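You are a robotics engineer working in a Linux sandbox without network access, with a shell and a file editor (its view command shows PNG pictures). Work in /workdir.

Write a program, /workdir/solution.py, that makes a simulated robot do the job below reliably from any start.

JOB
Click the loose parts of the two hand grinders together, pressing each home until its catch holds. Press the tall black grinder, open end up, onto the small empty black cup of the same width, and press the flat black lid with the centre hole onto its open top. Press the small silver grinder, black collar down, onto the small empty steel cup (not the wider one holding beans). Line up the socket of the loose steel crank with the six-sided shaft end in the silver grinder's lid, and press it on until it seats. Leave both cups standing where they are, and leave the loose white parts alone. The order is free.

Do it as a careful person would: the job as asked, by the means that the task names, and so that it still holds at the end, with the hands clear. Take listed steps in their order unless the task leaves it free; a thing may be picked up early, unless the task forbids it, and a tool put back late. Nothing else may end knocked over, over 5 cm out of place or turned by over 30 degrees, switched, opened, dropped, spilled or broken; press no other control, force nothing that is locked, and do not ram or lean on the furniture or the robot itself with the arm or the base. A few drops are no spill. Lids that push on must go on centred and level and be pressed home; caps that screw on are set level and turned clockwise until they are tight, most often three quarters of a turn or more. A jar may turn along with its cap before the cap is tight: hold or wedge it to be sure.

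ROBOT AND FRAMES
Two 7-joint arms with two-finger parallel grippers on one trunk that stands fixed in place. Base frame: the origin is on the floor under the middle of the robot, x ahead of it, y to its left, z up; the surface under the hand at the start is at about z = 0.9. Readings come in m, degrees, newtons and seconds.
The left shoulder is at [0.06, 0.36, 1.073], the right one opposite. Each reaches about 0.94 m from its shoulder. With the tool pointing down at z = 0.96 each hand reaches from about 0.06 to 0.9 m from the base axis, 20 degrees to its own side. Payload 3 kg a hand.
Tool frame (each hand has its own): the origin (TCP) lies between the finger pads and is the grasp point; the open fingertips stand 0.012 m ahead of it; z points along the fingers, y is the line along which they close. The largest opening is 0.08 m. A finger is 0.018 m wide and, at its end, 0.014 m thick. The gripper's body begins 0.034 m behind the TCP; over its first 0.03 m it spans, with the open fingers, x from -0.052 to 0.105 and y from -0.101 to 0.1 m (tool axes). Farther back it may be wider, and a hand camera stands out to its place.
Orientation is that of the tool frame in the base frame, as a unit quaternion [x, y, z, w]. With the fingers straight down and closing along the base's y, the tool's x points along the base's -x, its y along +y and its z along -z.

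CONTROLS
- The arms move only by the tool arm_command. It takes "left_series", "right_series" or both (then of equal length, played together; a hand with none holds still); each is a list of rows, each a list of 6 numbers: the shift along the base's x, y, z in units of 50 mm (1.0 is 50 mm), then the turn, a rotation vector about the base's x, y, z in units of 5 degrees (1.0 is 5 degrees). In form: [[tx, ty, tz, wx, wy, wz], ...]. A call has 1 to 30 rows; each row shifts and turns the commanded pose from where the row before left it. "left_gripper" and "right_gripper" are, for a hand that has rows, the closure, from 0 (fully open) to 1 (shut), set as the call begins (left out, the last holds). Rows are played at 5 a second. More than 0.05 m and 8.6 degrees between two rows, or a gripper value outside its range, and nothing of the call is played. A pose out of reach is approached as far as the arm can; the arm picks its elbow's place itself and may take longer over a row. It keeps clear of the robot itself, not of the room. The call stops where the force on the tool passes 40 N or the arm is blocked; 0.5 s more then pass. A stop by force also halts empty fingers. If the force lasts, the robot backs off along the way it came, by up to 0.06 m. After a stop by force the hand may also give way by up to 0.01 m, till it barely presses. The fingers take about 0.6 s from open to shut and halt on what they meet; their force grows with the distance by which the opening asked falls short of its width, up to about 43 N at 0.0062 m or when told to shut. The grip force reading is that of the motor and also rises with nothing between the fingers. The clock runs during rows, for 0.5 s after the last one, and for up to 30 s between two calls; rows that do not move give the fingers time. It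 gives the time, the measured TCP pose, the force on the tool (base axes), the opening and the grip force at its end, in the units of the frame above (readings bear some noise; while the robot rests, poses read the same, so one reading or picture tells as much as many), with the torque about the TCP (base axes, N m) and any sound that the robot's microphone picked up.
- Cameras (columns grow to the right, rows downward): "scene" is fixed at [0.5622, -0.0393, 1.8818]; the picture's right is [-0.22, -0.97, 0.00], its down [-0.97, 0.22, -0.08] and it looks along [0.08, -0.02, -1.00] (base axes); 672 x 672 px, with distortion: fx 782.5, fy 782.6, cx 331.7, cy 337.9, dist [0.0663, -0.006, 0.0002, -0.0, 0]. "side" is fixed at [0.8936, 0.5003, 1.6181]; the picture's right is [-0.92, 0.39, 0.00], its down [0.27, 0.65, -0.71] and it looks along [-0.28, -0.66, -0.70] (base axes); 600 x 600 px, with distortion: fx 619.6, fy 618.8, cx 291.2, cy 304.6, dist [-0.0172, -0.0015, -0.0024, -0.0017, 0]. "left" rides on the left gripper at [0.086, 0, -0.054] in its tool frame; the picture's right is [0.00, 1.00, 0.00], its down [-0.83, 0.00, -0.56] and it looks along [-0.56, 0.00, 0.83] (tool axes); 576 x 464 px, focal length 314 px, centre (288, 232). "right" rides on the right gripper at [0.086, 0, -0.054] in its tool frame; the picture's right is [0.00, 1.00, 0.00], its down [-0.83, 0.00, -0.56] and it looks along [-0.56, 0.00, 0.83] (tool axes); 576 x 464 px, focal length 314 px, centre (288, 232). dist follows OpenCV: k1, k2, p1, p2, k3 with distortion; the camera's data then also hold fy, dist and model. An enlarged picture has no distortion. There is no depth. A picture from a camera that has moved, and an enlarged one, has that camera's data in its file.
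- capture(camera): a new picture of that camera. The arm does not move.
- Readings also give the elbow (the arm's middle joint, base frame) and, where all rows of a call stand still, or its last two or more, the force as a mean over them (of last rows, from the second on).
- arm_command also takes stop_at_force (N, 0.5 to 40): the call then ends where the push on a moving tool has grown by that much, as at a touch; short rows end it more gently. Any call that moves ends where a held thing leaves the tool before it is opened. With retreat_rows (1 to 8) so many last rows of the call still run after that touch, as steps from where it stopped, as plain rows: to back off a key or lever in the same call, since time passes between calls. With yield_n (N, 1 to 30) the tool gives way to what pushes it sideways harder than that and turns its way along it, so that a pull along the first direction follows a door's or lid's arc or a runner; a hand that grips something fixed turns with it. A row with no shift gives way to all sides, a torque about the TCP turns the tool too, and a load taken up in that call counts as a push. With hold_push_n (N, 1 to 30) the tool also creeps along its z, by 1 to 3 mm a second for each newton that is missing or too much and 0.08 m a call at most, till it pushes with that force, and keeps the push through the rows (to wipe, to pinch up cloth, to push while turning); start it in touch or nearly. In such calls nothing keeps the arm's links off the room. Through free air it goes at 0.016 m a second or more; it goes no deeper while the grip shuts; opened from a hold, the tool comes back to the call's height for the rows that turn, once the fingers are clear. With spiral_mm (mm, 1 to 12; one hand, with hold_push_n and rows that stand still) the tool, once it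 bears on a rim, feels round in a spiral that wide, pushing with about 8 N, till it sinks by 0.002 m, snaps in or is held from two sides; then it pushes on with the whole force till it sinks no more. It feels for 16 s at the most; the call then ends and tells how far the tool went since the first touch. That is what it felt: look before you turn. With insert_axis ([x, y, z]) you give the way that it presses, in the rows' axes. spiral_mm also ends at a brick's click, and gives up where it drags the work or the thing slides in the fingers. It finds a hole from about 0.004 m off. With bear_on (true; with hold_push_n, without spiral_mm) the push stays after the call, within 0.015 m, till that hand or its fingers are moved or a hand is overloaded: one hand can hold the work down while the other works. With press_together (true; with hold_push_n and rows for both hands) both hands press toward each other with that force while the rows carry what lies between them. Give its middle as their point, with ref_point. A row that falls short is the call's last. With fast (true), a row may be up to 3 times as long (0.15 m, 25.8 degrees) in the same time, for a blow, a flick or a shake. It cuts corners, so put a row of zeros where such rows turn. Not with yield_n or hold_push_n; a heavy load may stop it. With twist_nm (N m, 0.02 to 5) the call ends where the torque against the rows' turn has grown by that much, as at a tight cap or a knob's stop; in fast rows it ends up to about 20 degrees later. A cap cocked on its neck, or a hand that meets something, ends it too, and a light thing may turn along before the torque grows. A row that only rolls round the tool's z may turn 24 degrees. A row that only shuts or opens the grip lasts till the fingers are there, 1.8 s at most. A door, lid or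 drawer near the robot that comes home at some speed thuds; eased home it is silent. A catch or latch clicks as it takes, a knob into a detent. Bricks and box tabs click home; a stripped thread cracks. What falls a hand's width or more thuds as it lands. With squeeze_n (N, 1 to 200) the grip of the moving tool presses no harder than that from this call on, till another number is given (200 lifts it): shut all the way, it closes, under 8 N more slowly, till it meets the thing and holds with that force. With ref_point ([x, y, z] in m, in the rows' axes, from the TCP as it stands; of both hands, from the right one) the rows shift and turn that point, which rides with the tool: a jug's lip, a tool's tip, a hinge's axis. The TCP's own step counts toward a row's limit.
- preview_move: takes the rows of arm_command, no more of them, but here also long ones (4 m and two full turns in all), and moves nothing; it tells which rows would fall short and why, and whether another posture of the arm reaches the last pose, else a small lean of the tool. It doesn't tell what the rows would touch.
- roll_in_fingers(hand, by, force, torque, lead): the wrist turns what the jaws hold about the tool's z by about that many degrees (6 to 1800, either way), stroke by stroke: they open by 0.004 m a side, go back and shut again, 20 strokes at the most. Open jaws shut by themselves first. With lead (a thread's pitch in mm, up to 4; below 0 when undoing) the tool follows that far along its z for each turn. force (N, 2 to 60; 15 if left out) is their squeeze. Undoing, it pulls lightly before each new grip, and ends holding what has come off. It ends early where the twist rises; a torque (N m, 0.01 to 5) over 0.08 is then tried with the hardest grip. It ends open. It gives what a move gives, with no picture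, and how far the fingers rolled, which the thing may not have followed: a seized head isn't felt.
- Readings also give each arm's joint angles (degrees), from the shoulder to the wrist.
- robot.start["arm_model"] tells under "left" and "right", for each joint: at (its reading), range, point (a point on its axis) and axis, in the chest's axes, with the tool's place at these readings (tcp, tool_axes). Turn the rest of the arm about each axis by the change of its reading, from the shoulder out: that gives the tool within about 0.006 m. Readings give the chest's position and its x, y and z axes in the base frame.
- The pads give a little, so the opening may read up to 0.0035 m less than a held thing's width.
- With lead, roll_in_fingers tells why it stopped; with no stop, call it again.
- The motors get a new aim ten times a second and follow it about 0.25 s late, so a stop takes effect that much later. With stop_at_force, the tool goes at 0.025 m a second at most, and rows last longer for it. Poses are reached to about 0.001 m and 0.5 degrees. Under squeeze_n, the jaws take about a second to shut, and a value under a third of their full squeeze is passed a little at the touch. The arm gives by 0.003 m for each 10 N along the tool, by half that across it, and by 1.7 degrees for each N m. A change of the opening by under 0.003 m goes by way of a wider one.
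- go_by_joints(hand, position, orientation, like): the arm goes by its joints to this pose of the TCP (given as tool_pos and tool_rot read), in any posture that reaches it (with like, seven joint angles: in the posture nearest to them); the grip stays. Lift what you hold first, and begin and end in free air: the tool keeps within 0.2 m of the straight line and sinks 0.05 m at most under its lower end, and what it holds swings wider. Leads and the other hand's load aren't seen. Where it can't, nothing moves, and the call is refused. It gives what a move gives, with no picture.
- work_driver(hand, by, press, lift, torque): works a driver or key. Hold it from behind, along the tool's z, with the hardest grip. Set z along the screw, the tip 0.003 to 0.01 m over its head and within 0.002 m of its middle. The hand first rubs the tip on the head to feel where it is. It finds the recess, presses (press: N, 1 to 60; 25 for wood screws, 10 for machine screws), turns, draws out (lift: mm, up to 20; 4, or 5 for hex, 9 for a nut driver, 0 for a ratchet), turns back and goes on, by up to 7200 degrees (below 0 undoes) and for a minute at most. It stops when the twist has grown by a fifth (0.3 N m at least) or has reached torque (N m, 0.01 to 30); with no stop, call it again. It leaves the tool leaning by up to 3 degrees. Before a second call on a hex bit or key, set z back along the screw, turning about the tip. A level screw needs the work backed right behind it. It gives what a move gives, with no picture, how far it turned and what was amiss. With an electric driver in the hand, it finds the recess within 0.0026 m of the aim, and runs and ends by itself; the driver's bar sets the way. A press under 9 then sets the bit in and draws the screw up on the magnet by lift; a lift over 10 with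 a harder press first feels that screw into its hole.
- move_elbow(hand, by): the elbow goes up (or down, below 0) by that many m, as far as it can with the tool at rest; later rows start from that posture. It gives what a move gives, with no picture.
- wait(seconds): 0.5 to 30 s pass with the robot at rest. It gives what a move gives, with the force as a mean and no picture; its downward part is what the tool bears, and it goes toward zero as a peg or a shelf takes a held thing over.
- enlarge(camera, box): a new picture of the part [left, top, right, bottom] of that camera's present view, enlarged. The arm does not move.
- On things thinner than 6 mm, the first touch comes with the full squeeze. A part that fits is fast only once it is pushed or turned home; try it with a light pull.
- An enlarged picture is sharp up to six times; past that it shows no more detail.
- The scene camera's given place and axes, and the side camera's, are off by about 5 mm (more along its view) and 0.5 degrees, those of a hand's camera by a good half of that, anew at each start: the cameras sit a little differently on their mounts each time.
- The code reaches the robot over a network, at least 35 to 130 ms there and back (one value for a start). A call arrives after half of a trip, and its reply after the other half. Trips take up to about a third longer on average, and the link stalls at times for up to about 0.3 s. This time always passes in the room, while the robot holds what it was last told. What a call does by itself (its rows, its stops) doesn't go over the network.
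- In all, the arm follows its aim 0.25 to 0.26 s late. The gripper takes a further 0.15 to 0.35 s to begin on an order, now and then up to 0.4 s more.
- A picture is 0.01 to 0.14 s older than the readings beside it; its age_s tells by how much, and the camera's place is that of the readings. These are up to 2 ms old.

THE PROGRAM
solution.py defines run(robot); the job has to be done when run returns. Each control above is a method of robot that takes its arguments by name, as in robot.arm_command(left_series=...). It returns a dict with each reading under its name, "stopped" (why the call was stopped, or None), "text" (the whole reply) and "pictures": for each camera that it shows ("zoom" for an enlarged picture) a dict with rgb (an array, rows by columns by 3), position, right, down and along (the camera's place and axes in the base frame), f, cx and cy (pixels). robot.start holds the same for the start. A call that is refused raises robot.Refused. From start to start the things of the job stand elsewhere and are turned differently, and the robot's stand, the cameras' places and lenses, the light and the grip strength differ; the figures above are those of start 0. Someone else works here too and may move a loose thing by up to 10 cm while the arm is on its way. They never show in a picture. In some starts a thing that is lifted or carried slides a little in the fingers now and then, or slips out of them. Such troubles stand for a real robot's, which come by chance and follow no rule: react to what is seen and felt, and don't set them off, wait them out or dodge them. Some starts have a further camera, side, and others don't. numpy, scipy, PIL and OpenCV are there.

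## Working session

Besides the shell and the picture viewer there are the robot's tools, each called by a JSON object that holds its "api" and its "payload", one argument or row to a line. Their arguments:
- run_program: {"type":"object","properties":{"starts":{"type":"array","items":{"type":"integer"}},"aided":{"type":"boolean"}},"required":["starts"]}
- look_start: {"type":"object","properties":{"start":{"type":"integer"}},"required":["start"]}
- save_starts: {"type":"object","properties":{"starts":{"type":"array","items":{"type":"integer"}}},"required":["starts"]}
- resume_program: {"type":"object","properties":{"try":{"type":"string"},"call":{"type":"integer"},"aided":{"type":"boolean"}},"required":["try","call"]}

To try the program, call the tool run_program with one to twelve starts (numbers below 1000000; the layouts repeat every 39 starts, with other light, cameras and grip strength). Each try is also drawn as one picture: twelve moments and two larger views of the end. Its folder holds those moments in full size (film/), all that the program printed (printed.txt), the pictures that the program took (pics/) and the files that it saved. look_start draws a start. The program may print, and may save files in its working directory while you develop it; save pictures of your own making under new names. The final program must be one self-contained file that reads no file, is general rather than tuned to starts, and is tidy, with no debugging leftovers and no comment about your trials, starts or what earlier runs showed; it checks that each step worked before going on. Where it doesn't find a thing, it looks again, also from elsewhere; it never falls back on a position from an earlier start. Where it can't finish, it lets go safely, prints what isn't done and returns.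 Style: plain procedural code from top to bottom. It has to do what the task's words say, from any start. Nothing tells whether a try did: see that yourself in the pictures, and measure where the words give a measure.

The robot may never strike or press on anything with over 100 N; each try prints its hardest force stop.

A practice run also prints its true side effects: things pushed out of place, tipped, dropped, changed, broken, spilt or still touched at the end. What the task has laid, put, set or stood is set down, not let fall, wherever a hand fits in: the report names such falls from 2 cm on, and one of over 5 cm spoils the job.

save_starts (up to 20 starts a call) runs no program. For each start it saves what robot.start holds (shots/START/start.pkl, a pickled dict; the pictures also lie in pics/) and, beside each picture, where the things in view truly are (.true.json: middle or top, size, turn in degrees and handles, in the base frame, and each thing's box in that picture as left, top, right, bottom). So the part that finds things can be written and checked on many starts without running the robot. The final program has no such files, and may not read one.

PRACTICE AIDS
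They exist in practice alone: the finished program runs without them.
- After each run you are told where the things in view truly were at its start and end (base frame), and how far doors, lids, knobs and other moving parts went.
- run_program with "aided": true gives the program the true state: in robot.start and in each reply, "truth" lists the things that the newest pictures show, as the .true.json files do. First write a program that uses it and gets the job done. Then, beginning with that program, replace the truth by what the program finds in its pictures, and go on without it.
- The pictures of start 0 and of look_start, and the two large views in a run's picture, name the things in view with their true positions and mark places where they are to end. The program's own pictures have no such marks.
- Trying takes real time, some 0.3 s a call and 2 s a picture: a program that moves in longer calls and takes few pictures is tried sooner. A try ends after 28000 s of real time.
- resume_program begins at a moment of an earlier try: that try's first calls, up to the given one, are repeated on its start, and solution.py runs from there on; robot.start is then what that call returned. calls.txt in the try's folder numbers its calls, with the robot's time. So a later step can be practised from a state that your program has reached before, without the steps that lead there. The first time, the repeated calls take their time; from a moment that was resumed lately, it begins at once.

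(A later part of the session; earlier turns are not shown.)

{"api": "run_program", "payload": {
  "starts": [68,69,70,71,72,73,74,75,76,77]
}}

```text
start 68: the program ran to its end; ended at 572 s after 254 calls; force stops 0; side effects: none; picture: runs/071_start68/film.png
truly, at the start (base frame, m): tall grinder catch cup middle [0.609, 0.122, 0.926], turned -149.0 degrees; tall coffee grinder middle [0.76, 0.01, 0.973], turned 90.0 degrees; small grinder catch cup middle [0.592, -0.257, 0.926], turned 142.0 degrees; small grinder hex drive middle [0.74, -0.25, 0.998], turned 90.0 degrees; small grinder lid middle [0.74, -0.25, 1.0], turned 90.0 degrees; small coffee grinder middle [0.74, -0.25, 0.961], turned 90.0 degrees; tall grinder shaft middle [0.76, 0.01, 0.957], turned to -0.0 degrees (shut 0.0, open 360.0); plunger middle [0.649, 0.455, 1.023], turned 110.0 degrees; tall grinder lid middle [0.72, 0.28, 0.906], turned 90.0 degrees; tall grinder ring burr middle [0.76, 0.01, 0.918], turned 90.0 degrees; tall grinder cone burr middle [0.76, 0.01, 0.918], turned 90.0 degrees; small grinder crank knob middle [0.61, -0.08, 0.923], turned to -0.0 degrees (shut 0.0, open 360.0); glass succulent planter middle [0.64, -0.56, 0.942], turned 90.0 degrees; small grinder crank handle middle [0.61, -0.131, 0.902], turned 90.0 degrees; coffee press middle [0.64, 0.48, 0.986], turned 110.0 degrees
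truly, at the end (base frame, m): tall grinder catch cup middle [0.609, 0.123, 0.926], turned -150.0 degrees; tall coffee grinder middle [0.609, 0.123, 1.002], turned 90.0 degrees; small grinder catch cup middle [0.592, -0.257, 0.926], turned 142.0 degrees; small grinder hex drive middle [0.592, -0.257, 1.027], turned 90.0 degrees; small grinder lid middle [0.592, -0.257, 1.03], turned 90.0 degrees; plunger middle [0.649, 0.455, 1.023], turned 110.0 degrees; small grinder crank handle middle [0.634, -0.232, 1.037], turned 31.0 degrees; small coffee grinder middle [0.592, -0.257, 0.99], turned 90.0 degrees; small grinder crank knob middle [0.674, -0.208, 1.067], turned to 0.0 degrees (shut 0.0, open 360.0); tall grinder lid middle [0.609, 0.123, 1.054], turned 78.0 degrees; coffee press middle [0.64, 0.48, 0.986], turned 110.0 degrees
truly, parts that move: tall grinder shaft turns from 0 (shut) to 360 (open) degrees: -0 at the start, -0 to -0 on the way, 0 at the end; small grinder crank knob turns from 0 (shut) to 360 (open) degrees: -0 at the start, -0.1 to -0 on the way, 0 at the end
the black grinder has clicked onto the black cup
the lid has clicked onto the black grinder
the silver grinder has clicked onto the steel cup
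setback: no grip on the crank is in reach
the crank has clicked onto the silver grinder

start 69: the program ran to its end; ended at 449 s after 227 calls; force stops 0; side effects: none; picture: runs/071_start69/film.png
truly, at the start (base frame, m): tall grinder catch cup middle [0.669, 0.159, 0.926], turned 128.0 degrees; tall coffee grinder middle [0.71, 0.01, 0.973], turned 90.0 degrees; small grinder catch cup middle [0.727, -0.163, 0.926], turned 172.0 degrees; small grinder hex drive middle [0.69, -0.25, 0.998], turned 90.0 degrees; small grinder lid middle [0.69, -0.25, 1.0], turned 90.0 degrees; small coffee grinder middle [0.69, -0.25, 0.961], turned 90.0 degrees; small grinder crank handle middle [0.56, -0.131, 0.902], turned 90.0 degrees; small grinder crank knob middle [0.56, -0.08, 0.923], turned to -0.0 degrees (shut 0.0, open 360.0); plunger middle [0.599, 0.455, 1.023], turned 110.0 degrees; glass succulent planter middle [0.59, -0.56, 0.942], turned 90.0 degrees; tall grinder shaft middle [0.71, 0.01, 0.957], turned to -0.0 degrees (shut 0.0, open 360.0); tall grinder lid middle [0.67, 0.28, 0.906], turned 90.0 degrees; tall grinder ring burr middle [0.71, 0.01, 0.918], turned 90.0 degrees; tall grinder cone burr middle [0.71, 0.01, 0.918], turned 90.0 degrees; small grinder click washer middle [0.825, -0.142, 0.902], turned 105.0 degrees; coffee press middle [0.59, 0.48, 0.986], turned 110.0 degrees
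truly, at the end (base frame, m): tall grinder catch cup middle [0.668, 0.16, 0.926], turned 128.0 degrees; tall coffee grinder middle [0.668, 0.16, 1.002], turned 90.0 degrees; small grinder catch cup middle [0.727, -0.163, 0.926], turned 173.0 degrees; small grinder hex drive middle [0.727, -0.163, 1.027], turned 90.0 degrees; plunger middle [0.599, 0.455, 1.023], turned 110.0 degrees; coffee press middle [0.59, 0.48, 0.986], turned 110.0 degrees; tall grinder lid middle [0.668, 0.16, 1.054], turned 20.0 degrees; glass succulent planter middle [0.59, -0.56, 0.942], turned 90.0 degrees; tall grinder shaft middle [0.668, 0.16, 0.987], turned to -0.0 degrees (shut 0.0, open 360.0)
truly, parts that move: small grinder crank knob turns from 0 (shut) to 360 (open) degrees: -0 at the start, -0 to -0 on the way, 0 at the end; tall grinder shaft turns from 0 (shut) to 360 (open) degrees: -0 at the start, -0 to -0 on the way, -0 at the end; kitchen scale tare button slides from 0 (shut) to 2 (open) mm: -0 at the start, -0 to -0 on the way, -0 at the end; small grinder shaft turns from 0 (shut) to 360 (open) degrees: -0 at the start, -0 to -0 on the way, -0 at the end
the silver grinder has clicked onto the steel cup
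the black grinder has clicked onto the black cup
the lid has clicked onto the black grinder
the crank has clicked onto the silver grinder

start 70: the program ran to its end; ended at 452 s after 224 calls; force stops 0; side effects: none; picture: runs/071_start70/film.png
truly, at the start (base frame, m): tall grinder catch cup middle [0.761, 0.035, 0.926], turned -117.0 degrees; tall coffee grinder middle [0.71, -0.04, 0.973], turned 90.0 degrees; small grinder catch cup middle [0.543, -0.073, 0.926], turned -137.0 degrees; small grinder hex drive middle [0.69, -0.3, 0.998], turned 90.0 degrees; small grinder lid middle [0.69, -0.3, 1.0], turned 90.0 degrees; small coffee grinder middle [0.69, -0.3, 0.961], turned 90.0 degrees; small grinder crank handle middle [0.56, -0.181, 0.902], turned 90.0 degrees; plunger middle [0.599, 0.405, 1.023], turned 110.0 degrees; small grinder crank knob middle [0.56, -0.13, 0.923], turned to -0.0 degrees (shut 0.0, open 360.0); tall grinder shaft middle [0.71, -0.04, 0.957], turned to -0.0 degrees (shut 0.0, open 360.0); tall grinder lid middle [0.67, 0.23, 0.906], turned 90.0 degrees; glass succulent planter middle [0.59, -0.61, 0.942], turned 90.0 degrees; tall grinder ring burr middle [0.71, -0.04, 0.918], turned 90.0 degrees; coffee press middle [0.59, 0.43, 0.986], turned 110.0 degrees; small grinder click washer middle [0.825, -0.192, 0.902], turned 105.0 degrees
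truly, at the end (base frame, m): tall grinder catch cup middle [0.761, 0.035, 0.926], turned -117.0 degrees; tall coffee grinder middle [0.761, 0.035, 1.002], turned 102.0 degrees; small grinder catch cup middle [0.543, -0.073, 0.926], turned -137.0 degrees; small grinder hex drive middle [0.543, -0.073, 1.027], turned 126.0 degrees; plunger middle [0.599, 0.405, 1.023], turned 110.0 degrees; coffee press middle [0.59, 0.43, 0.986], turned 110.0 degrees; small grinder lid middle [0.543, -0.073, 1.03], turned 126.0 degrees; small grinder crank handle middle [0.591, -0.069, 1.037], turned 5.0 degrees; small coffee grinder middle [0.543, -0.073, 0.99], turned 126.0 degrees; small grinder crank knob middle [0.638, -0.065, 1.067], turned to 0.2 degrees (shut 0.0, open 360.0)
truly, parts that move: small grinder crank knob turns from 0 (shut) to 360 (open) degrees: -0 at the start, -0 to 0.2 on the way, 0.2 at the end; tall grinder shaft turns from 0 (shut) to 360 (open) degrees: -0 at the start, -0 to -0 on the way, -0 at the end; kitchen scale tare button slides from 0 (shut) to 2 (open) mm: -0 at the start, -0 to -0 on the way, -0 at the end
the black grinder has clicked onto the black cup
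the lid has clicked onto the black grinder
the silver grinder has clicked onto the steel cup
the crank has clicked onto the silver grinder

start 71: the program ran to its end; ended at 438 s after 205 calls; force stops 0; side effects: none; picture: runs/071_start71/film.png
truly, at the start (base frame, m): tall grinder catch cup middle [0.89, 0.08, 0.926], turned 25.0 degrees; tall coffee grinder middle [0.71, 0.01, 0.973], turned 90.0 degrees; small grinder catch cup middle [0.733, 0.077, 0.926], turned 83.0 degrees; small grinder hex drive middle [0.69, -0.25, 0.998], turned 90.0 degrees; small grinder lid middle [0.69, -0.25, 1.0], turned 90.0 degrees; plunger middle [0.599, 0.455, 1.023], turned 110.0 degrees; small coffee grinder middle [0.69, -0.25, 0.961], turned 90.0 degrees; small grinder crank handle middle [0.56, -0.131, 0.902], turned 90.0 degrees; coffee press middle [0.59, 0.48, 0.986], turned 110.0 degrees; tall grinder lid middle [0.67, 0.28, 0.906], turned 90.0 degrees; small grinder crank knob middle [0.56, -0.08, 0.923], turned to -0.0 degrees (shut 0.0, open 360.0); glass succulent planter middle [0.59, -0.56, 0.942], turned 90.0 degrees; tall grinder shaft middle [0.71, 0.01, 0.957], turned to -0.0 degrees (shut 0.0, open 360.0); tall grinder ring burr middle [0.71, 0.01, 0.918], turned 90.0 degrees; tall grinder cone burr middle [0.71, 0.01, 0.918], turned 90.0 degrees; small grinder click washer middle [0.825, -0.142, 0.902], turned 105.0 degrees
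truly, at the end (base frame, m): tall grinder catch cup middle [0.889, 0.08, 0.926], turned 25.0 degrees; tall coffee grinder middle [0.889, 0.08, 1.002], turned 66.0 degrees; small grinder catch cup middle [0.733, 0.077, 0.926], turned 83.0 degrees; small grinder hex drive middle [0.733, 0.077, 1.027], turned 96.0 degrees; plunger middle [0.599, 0.455, 1.023], turned 110.0 degrees; coffee press middle [0.59, 0.48, 0.986], turned 110.0 degrees; glass succulent planter middle [0.59, -0.56, 0.942], turned 90.0 degrees
truly, parts that move: small grinder crank knob turns from 0 (shut) to 360 (open) degrees: -0 at the start, -0 to 0.1 on the way, 0.1 at the end; tall grinder shaft turns from 0 (shut) to 360 (open) degrees: -0 at the start, -0 to -0 on the way, -0 at the end; kitchen scale tare button slides from 0 (shut) to 2 (open) mm: -0 at the start, -0 to -0 on the way, -0 at the end; small grinder shaft turns from 0 (shut) to 360 (open) degrees: -0 at the start, -0 to -0 on the way, -0 at the end; tall grinder burr spring slides from 0 (shut) to 2 (open) mm: 0 at the start, 0 to 0 on the way, 0 at the end
the black grinder has clicked onto the black cup
the lid has clicked onto the black grinder
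the silver grinder has clicked onto the steel cup
the crank has clicked onto the silver grinder

start 72: the program ran to its end; ended at 470 s after 216 calls; force stops 0; side effects: none; picture: runs/071_start72/film.png
truly, at the start (base frame, m): tall grinder catch cup middle [0.651, 0.064, 0.926], turned 76.0 degrees; tall coffee grinder middle [0.76, 0.06, 0.973], turned 90.0 degrees; small grinder catch cup middle [0.782, 0.15, 0.926], turned -168.0 degrees; small grinder hex drive middle [0.74, -0.2, 0.998], turned 90.0 degrees; small grinder lid middle [0.74, -0.2, 1.0], turned 90.0 degrees; plunger middle [0.649, 0.505, 1.023], turned 110.0 degrees; small coffee grinder middle [0.74, -0.2, 0.961], turned 90.0 degrees; tall grinder lid middle [0.72, 0.33, 0.906], turned 90.0 degrees; coffee press middle [0.64, 0.53, 0.986], turned 110.0 degrees; tall grinder shaft middle [0.76, 0.06, 0.957], turned to -0.0 degrees (shut 0.0, open 360.0); glass succulent planter middle [0.64, -0.51, 0.942], turned 90.0 degrees; small grinder crank knob middle [0.61, -0.03, 0.923], turned to -0.0 degrees (shut 0.0, open 360.0); small grinder crank handle middle [0.61, -0.081, 0.902], turned 90.0 degrees
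truly, at the end (base frame, m): tall grinder catch cup middle [0.651, 0.063, 0.926], turned 76.0 degrees; tall coffee grinder middle [0.651, 0.063, 1.002], turned 90.0 degrees; small grinder catch cup middle [0.781, 0.15, 0.926], turned -169.0 degrees; small grinder hex drive middle [0.781, 0.151, 1.027], turned 78.0 degrees; plunger middle [0.649, 0.505, 1.023], turned 110.0 degrees; coffee press middle [0.64, 0.53, 0.986], turned 110.0 degrees; glass succulent planter middle [0.64, -0.51, 0.942], turned 90.0 degrees; tall grinder lid middle [0.651, 0.063, 1.054], turned 91.0 degrees
truly, parts that move: tall grinder shaft turns from 0 (shut) to 360 (open) degrees: -0 at the start, -0 to -0 on the way, 0 at the end; small grinder crank knob turns from 0 (shut) to 360 (open) degrees: -0 at the start, -0.1 to -0 on the way, -0.1 at the end; kitchen scale tare button slides from 0 (shut) to 2 (open) mm: -0 at the start, -0 to -0 on the way, -0 at the end
the black grinder has clicked onto the black cup
the lid has clicked onto the black grinder
the silver grinder has clicked onto the steel cup
the crank has clicked onto the silver grinder

start 73: the program ran to its end; ended at 521 s after 259 calls; force stops 0; side effects: none; picture: runs/071_start73/film.png
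truly, at the start (base frame, m): tall grinder catch cup middle [0.895, 0.085, 0.926], turned 138.0 degrees; tall coffee grinder middle [0.81, 0.01, 0.973], turned 90.0 degrees; small grinder catch cup middle [0.649, -0.242, 0.926], turned -155.0 degrees; small grinder hex drive middle [0.79, -0.25, 0.998], turned 90.0 degrees; plunger middle [0.699, 0.455, 1.023], turned 110.0 degrees; small grinder lid middle [0.79, -0.25, 1.0], turned 90.0 degrees; small coffee grinder middle [0.79, -0.25, 0.961], turned 90.0 degrees; tall grinder lid middle [0.77, 0.28, 0.906], turned 90.0 degrees; glass succulent planter middle [0.69, -0.56, 0.942], turned 90.0 degrees; coffee press middle [0.69, 0.48, 0.986], turned 110.0 degrees; small grinder crank handle middle [0.66, -0.131, 0.902], turned 90.0 degrees; small grinder crank knob middle [0.66, -0.08, 0.923], turned to -0.0 degrees (shut 0.0, open 360.0); tall grinder shaft middle [0.81, 0.01, 0.957], turned to -0.0 degrees (shut 0.0, open 360.0)
truly, at the end (base frame, m): tall grinder catch cup middle [0.894, 0.086, 0.926], turned 137.0 degrees; tall coffee grinder middle [0.894, 0.086, 1.002], turned 90.0 degrees; small grinder catch cup middle [0.648, -0.243, 0.926], turned -155.0 degrees; small grinder hex drive middle [0.649, -0.242, 1.027], turned 90.0 degrees; small grinder lid middle [0.649, -0.242, 1.03], turned 90.0 degrees; plunger middle [0.699, 0.455, 1.023], turned 110.0 degrees; small coffee grinder middle [0.648, -0.243, 0.99], turned 90.0 degrees; small grinder crank handle middle [0.691, -0.219, 1.037], turned 29.0 degrees; small grinder crank knob middle [0.732, -0.197, 1.067], turned to 0.0 degrees (shut 0.0, open 360.0); coffee press middle [0.69, 0.48, 0.986], turned 110.0 degrees
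truly, parts that move: small grinder crank knob turns from 0 (shut) to 360 (open) degrees: -0 at the start, -0 to 0.2 on the way, 0 at the end; tall grinder shaft turns from 0 (shut) to 360 (open) degrees: -0 at the start, -0 to -0 on the way, 0 at the end; tall grinder burr spring slides from 0 (shut) to 2 (open) mm: 0 at the start, 0 to 0 on the way, 0 at the end; kitchen scale tare button slides from 0 (shut) to 2 (open) mm: -0 at the start, -0 to -0 on the way, -0 at the end; small grinder shaft turns from 0 (shut) to 360 (open) degrees: -0 at the start, -0 to -0 on the way, -0 at the end
the black grinder has clicked onto the black cup
the lid has clicked onto the black grinder
the silver grinder has clicked onto the steel cup
the crank has clicked onto the silver grinder

start 74: the program ran to its end; ended at 586 s after 290 calls; force stops 0; side effects: none; picture: runs/071_start74/film.png
truly, at the start (base frame, m): tall grinder catch cup middle [0.807, 0.22, 0.926], turned -37.0 degrees; tall coffee grinder middle [0.76, 0.01, 0.973], turned 90.0 degrees; small grinder catch cup middle [0.617, -0.021, 0.926], turned -18.0 degrees; small grinder hex drive middle [0.74, -0.25, 0.998], turned 90.0 degrees; plunger middle [0.649, 0.455, 1.023], turned 110.0 degrees; small grinder lid middle [0.74, -0.25, 1.0], turned 90.0 degrees; small coffee grinder middle [0.74, -0.25, 0.961], turned 90.0 degrees; coffee press middle [0.64, 0.48, 0.986], turned 110.0 degrees; small grinder crank handle middle [0.61, -0.131, 0.902], turned 90.0 degrees; small grinder crank knob middle [0.61, -0.08, 0.923], turned to -0.0 degrees (shut 0.0, open 360.0); tall grinder lid middle [0.72, 0.28, 0.906], turned 90.0 degrees; glass succulent planter middle [0.64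, -0.56, 0.942], turned 90.0 degrees; tall grinder shaft middle [0.76, 0.01, 0.957], turned to -0.0 degrees (shut 0.0, open 360.0)
truly, at the end (base frame, m): tall grinder catch cup middle [0.807, 0.22, 0.926], turned -37.0 degrees; tall coffee grinder middle [0.807, 0.22, 1.002], turned 102.0 degrees; small grinder catch cup middle [0.617, -0.021, 0.926], turned -18.0 degrees; small grinder hex drive middle [0.617, -0.021, 1.027], turned 114.0 degrees; plunger middle [0.649, 0.455, 1.023], turned 110.0 degrees; coffee press middle [0.64, 0.48, 0.986], turned 110.0 degrees
truly, parts that move: small grinder crank knob turns from 0 (shut) to 360 (open) degrees: -0 at the start, -0 to 0.1 on the way, 0.1 at the end; tall grinder shaft turns from 0 (shut) to 360 (open) degrees: -0 at the start, -0 to -0 on the way, -0 at the end; kitchen scale tare button slides from 0 (shut) to 2 (open) mm: -0 at the start, -0 to -0 on the way, -0 at the end
the black grinder has clicked onto the black cup
the lid has clicked onto the black grinder
the silver grinder has clicked onto the steel cup
setback: the crank slipped out of the fingers
the crank has clicked onto the silver grinder

start 75: the program ran to its end; ended at 463 s after 246 calls; force stops 0; side effects: none; picture: runs/071_start75/film.png
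truly, at the start (base frame, m): tall grinder catch cup middle [0.879, 0.245, 0.926], turned 103.0 degrees; tall coffee grinder middle [0.76, 0.06, 0.973], turned 90.0 degrees; small grinder catch cup middle [0.661, -0.251, 0.926], turned 111.0 degrees; small grinder hex drive middle [0.74, -0.2, 0.998], turned 90.0 degrees; small grinder lid middle [0.74, -0.2, 1.0], turned 90.0 degrees; small coffee grinder middle [0.74, -0.2, 0.961], turned 90.0 degrees; plunger middle [0.649, 0.505, 1.023], turned 110.0 degrees; small grinder crank handle middle [0.61, -0.081, 0.902], turned 90.0 degrees; glass succulent planter middle [0.64, -0.51, 0.942], turned 90.0 degrees; small grinder crank knob middle [0.61, -0.03, 0.923], turned to -0.0 degrees (shut 0.0, open 360.0); tall grinder lid middle [0.72, 0.33, 0.906], turned 90.0 degrees; coffee press middle [0.64, 0.53, 0.986], turned 110.0 degrees; tall grinder shaft middle [0.76, 0.06, 0.957], turned to -0.0 degrees (shut 0.0, open 360.0); small grinder click washer middle [0.876, -0.091, 0.902], turned 105.0 degrees; small grinder adjustment nut middle [0.905, -0.112, 0.903], turned 130.0 degrees; tall grinder ring burr middle [0.76, 0.06, 0.918], turned 90.0 degrees
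truly, at the end (base frame, m): tall grinder catch cup middle [0.878, 0.245, 0.926], turned 103.0 degrees; tall coffee grinder middle [0.878, 0.245, 1.002], turned 102.0 degrees; small grinder catch cup middle [0.661, -0.251, 0.926], turned 111.0 degrees; small grinder hex drive middle [0.661, -0.25, 1.027], turned 90.0 degrees; plunger middle [0.649, 0.505, 1.023], turned 110.0 degrees; small grinder lid middle [0.661, -0.25, 1.03], turned 90.0 degrees; small coffee grinder middle [0.661, -0.25, 0.99], turned 90.0 degrees; small grinder crank handle middle [0.704, -0.227, 1.037], turned 29.0 degrees; coffee press middle [0.64, 0.53, 0.986], turned 110.0 degrees; small grinder crank knob middle [0.744, -0.204, 1.067], turned to 0.2 degrees (shut 0.0, open 360.0); glass succulent planter middle [0.64, -0.51, 0.942], turned 90.0 degrees
truly, parts that move: small grinder crank knob turns from 0 (shut) to 360 (open) degrees: -0 at the start, -0 to 0.2 on the way, 0.2 at the end; tall grinder shaft turns from 0 (shut) to 360 (open) degrees: -0 at the start, -0 to -0 on the way, -0 at the end; kitchen scale tare button slides from 0 (shut) to 2 (open) mm: -0 at the start, -0 to -0 on the way, -0 at the end; tall grinder burr spring slides from 0 (shut) to 2 (open) mm: 0 at the start, 0 to 0 on the way, 0 at the end
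the black grinder has clicked onto the black cup
the lid has clicked onto the black grinder
the silver grinder has clicked onto the steel cup
the crank has clicked onto the silver grinder

start 76: the program ran to its end; ended at 479 s after 233 calls; force stops 0; side effects: none; picture: runs/071_start76/film.png
truly, at the start (base frame, m): tall grinder catch cup middle [0.635, 0.129, 0.926], turned 123.0 degrees; tall coffee grinder middle [0.76, -0.04, 0.973], turned 90.0 degrees; small grinder catch cup middle [0.635, 0.047, 0.926], turned 72.0 degrees; small grinder hex drive middle [0.74, -0.3, 0.998], turned 90.0 degrees; plunger middle [0.649, 0.405, 1.023], turned 110.0 degrees; small grinder lid middle [0.74, -0.3, 1.0], turned 90.0 degrees; small grinder crank handle middle [0.61, -0.181, 0.902], turned 90.0 degrees; coffee press middle [0.64, 0.43, 0.986], turned 110.0 degrees; small grinder crank knob middle [0.61, -0.13, 0.923], turned to -0.0 degrees (shut 0.0, open 360.0); tall grinder lid middle [0.72, 0.23, 0.906], turned 90.0 degrees; small coffee grinder middle [0.74, -0.3, 0.961], turned 90.0 degrees; tall grinder shaft middle [0.76, -0.04, 0.957], turned to -0.0 degrees (shut 0.0, open 360.0); glass succulent planter middle [0.64, -0.61, 0.942], turned 90.0 degrees
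truly, at the end (base frame, m): tall grinder catch cup middle [0.635, 0.129, 0.926], turned 123.0 degrees; tall coffee grinder middle [0.635, 0.129, 1.002], turned 102.0 degrees; small grinder catch cup middle [0.635, 0.047, 0.926], turned 72.0 degrees; small grinder hex drive middle [0.635, 0.047, 1.027], turned 138.0 degrees; plunger middle [0.649, 0.405, 1.023], turned 110.0 degrees; coffee press middle [0.64, 0.43, 0.986], turned 110.0 degrees; tall grinder lid middle [0.635, 0.129, 1.055], turned 55.0 degrees
truly, parts that move: small grinder crank knob turns from 0 (shut) to 360 (open) degrees: -0 at the start, -0 to -0 on the way, 0 at the end; tall grinder shaft turns from 0 (shut) to 360 (open) degrees: -0 at the start, -0 to -0 on the way, -0 at the end; tall grinder burr spring slides from 0 (shut) to 2 (open) mm: 0 at the start, 0 to 0 on the way, 0 at the end
the black grinder has clicked onto the black cup
the silver grinder has clicked onto the steel cup
the lid has clicked onto the black grinder
the crank has clicked onto the silver grinder

start 77: the program ran to its end; ended at 522 s after 252 calls; force stops 0; side effects: none; picture: runs/071_start77/film.png
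truly, at the start (base frame, m): tall grinder catch cup middle [0.9, 0.149, 0.926], turned -158.0 degrees; tall coffee grinder middle [0.76, 0.01, 0.973], turned 90.0 degrees; small grinder catch cup middle [0.589, -0.325, 0.926], turned -167.0 degrees; small grinder hex drive middle [0.74, -0.25, 0.998], turned 90.0 degrees; small grinder lid middle [0.74, -0.25, 1.0], turned 90.0 degrees; small coffee grinder middle [0.74, -0.25, 0.961], turned 90.0 degrees; small grinder crank handle middle [0.61, -0.131, 0.902], turned 90.0 degrees; small grinder crank knob middle [0.61, -0.08, 0.923], turned to -0.0 degrees (shut 0.0, open 360.0); tall grinder shaft middle [0.76, 0.01, 0.957], turned to -0.0 degrees (shut 0.0, open 360.0); plunger middle [0.649, 0.455, 1.023], turned 110.0 degrees; glass succulent planter middle [0.64, -0.56, 0.942], turned 90.0 degrees; tall grinder lid middle [0.72, 0.28, 0.906], turned 90.0 degrees; tall grinder ring burr middle [0.76, 0.01, 0.918], turned 90.0 degrees; tall grinder cone burr middle [0.76, 0.01, 0.918], turned 90.0 degrees
truly, at the end (base frame, m): tall grinder catch cup middle [0.9, 0.149, 0.926], turned -157.0 degrees; tall coffee grinder middle [0.9, 0.149, 1.002], turned 90.0 degrees; small grinder catch cup middle [0.591, -0.411, 0.926], turned -161.0 degrees; small grinder hex drive middle [0.591, -0.411, 1.027], turned 78.0 degrees; small grinder lid middle [0.591, -0.411, 1.03], turned 78.0 degrees; small grinder crank handle middle [0.638, -0.397, 1.037], turned 17.0 degrees; small coffee grinder middle [0.591, -0.411, 0.99], turned 78.0 degrees; plunger middle [0.649, 0.455, 1.023], turned 110.0 degrees; small grinder crank knob middle [0.682, -0.384, 1.067], turned to 0.0 degrees (shut 0.0, open 360.0); coffee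 press middle [0.64, 0.48, 0.986], turned 110.0 degrees
truly, parts that move: small grinder crank knob turns from 0 (shut) to 360 (open) degrees: -0 at the start, -0 to -0 on the way, 0 at the end; tall grinder shaft turns from 0 (shut) to 360 (open) degrees: -0 at the start, -0 to -0 on the way, -0 at the end; kitchen scale tare button slides from 0 (shut) to 2 (open) mm: -0 at the start, -0 to -0 on the way, -0 at the end; tall grinder burr spring slides from 0 (shut) to 2 (open) mm: 0 at the start, 0 to 0 on the way, 0 at the end; small grinder shaft turns from 0 (shut) to 360 (open) degrees: -0 at the start, -0 to -0 on the way, -0 at the end
setback: the steel cup is not where it was seen
the black grinder has clicked onto the black cup
the silver grinder has clicked onto the steel cup
the lid has clicked onto the black grinder
the crank has clicked onto the silver grinder
```

```bash
cd /workdir; cat ends.py; python3 ends.py 071; md5sum solution.py solution_tidy_v12.py
```

```text
# python3 ends.py RUNPREFIX: the two large end views of each try, side by side
import sys,glob,cv2,numpy as np
T=[]
for r in sorted(glob.glob(f'runs/{sys.argv[1]}*'),key=lambda r:int(r.split('start')[1])):
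    im=cv2.imread(r+'/film.png')[600:]
    t=np.hstack([im[:,120:520],im[:,711:1208]]); t=cv2.resize(t,None,fx=0.72,fy=0.72,interpolation=cv2.INTER_AREA)
    cv2.putText(t,r.split('start')[1],(5,22),0,0.8,(255,255,255),2); T.append(t)
while len(T)%3: T.append(0*T[0])
cv2.imwrite('v/ends.png',np.vstack([np.hstack(T[i:i+3]) for i in range(0,len(T),3)]))
c16b1ac2ad95cdcf3895f85f1a08e515  solution.py
c16b1ac2ad95cdcf3895f85f1a08e515  solution_tidy_v12.py
```

View /workdir/v/ends.png

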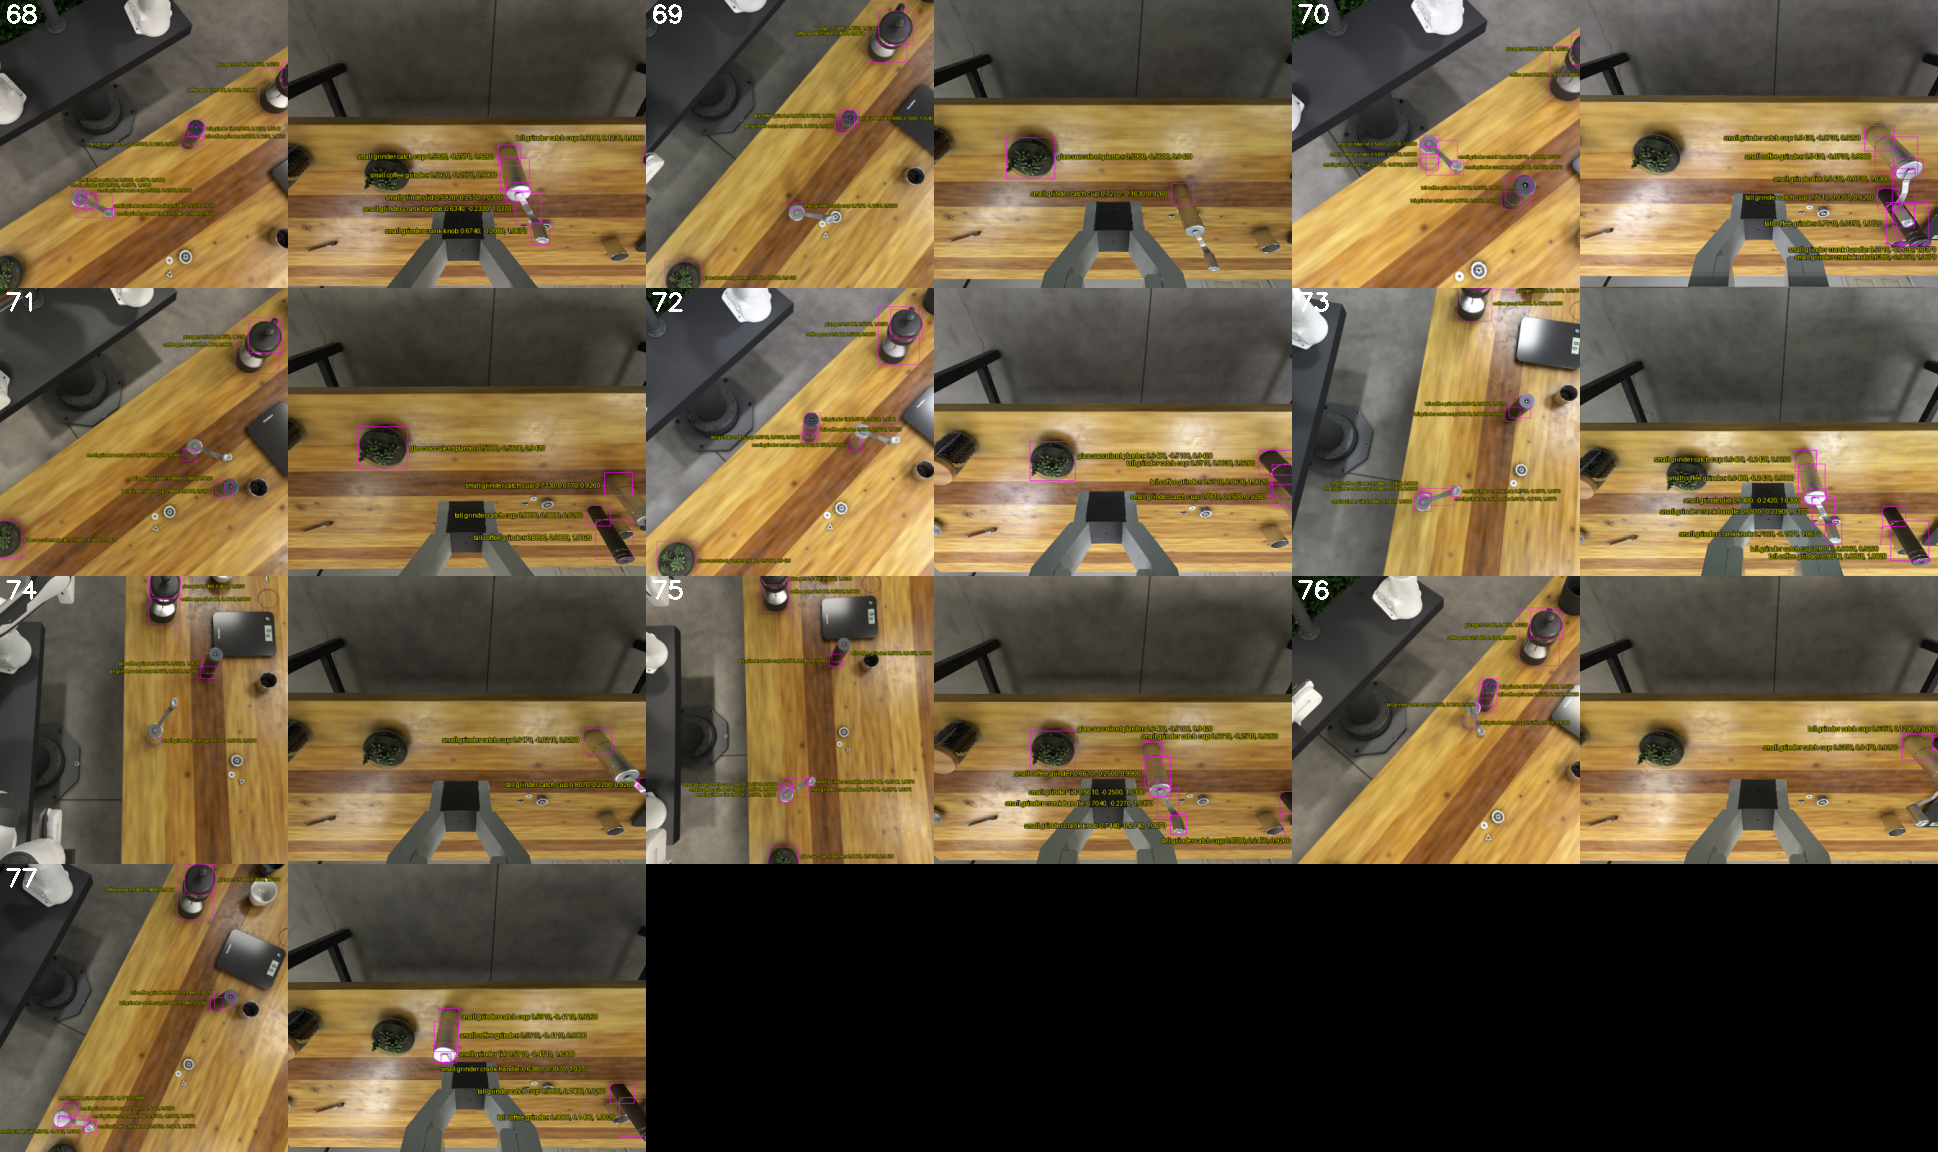

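```bash
cd /workdir && md5sum solution.py solution_tidy_v12.py && wc -l solution.py && ls && cat lg.sh final.sh
```

```text
c16b1ac2ad95cdcf3895f85f1a08e515  solution.py
c16b1ac2ad95cdcf3895f85f1a08e515  solution_tidy_v12.py
1901 solution.py
build.sh
clutters.pkl
crankstates.pkl
dev.py
dr.sh
dv.py
e1.py
ed.py
ends.py
ends2.py
final.sh
fs.py
ft.py
ft2.py
ft3.py
ft4.py
ft5.py
ft6.py
ft6_0.pkl
ft6_1.pkl
ft7.py
g1.py
g2.py
g3.py
g4.py
g5.py
g6.py
g6a.txt
g6b.txt
g7.py
g8.py
hem.py
hv.py
lg.sh
lib0.py
ls.sh
mkclutter.py
mont.py
pics
plantest.py
res.py
runs
shots
sl.py
solution.py
solution_tidy_v11.py
solution_tidy_v12.py
solution_tidy_v9.py
src
src_old1
src_old10
src_old11
src_old12
src_old2
src_old3
src_old4
src_old5
src_old6
src_old7
src_old8
src_old9
start0
sw1.txt
sw2.txt
sw3.py
sw3_1.txt
sw3_2.txt
sw3_3.txt
sw4.py
sweep.py
t.png
t1.py
t10.py
t11.py
t12.py
t13.py
t14.py
t15.py
t16.py
t2.py
t3.py
t4.py
t5.py
t6.py
t7.py
t8.py
t9.py
v
vm.py
# the non-motion lines of a run's print-out
grep -v '^[0-9.]* [lr] ' runs/$1/printed.txt | grep -v '^$' | grep -v '^   rim\|^SURVEY' | sed 's/array//; s/  */ /g; s/ grinder//; s/\[ /[/g' | cut -c1-${2:-150}
cat src/a_base.py src/b_see.py src/c_find.py src/d_work.py src/e_run.py | grep -v '#DBG$' > solution.py
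```

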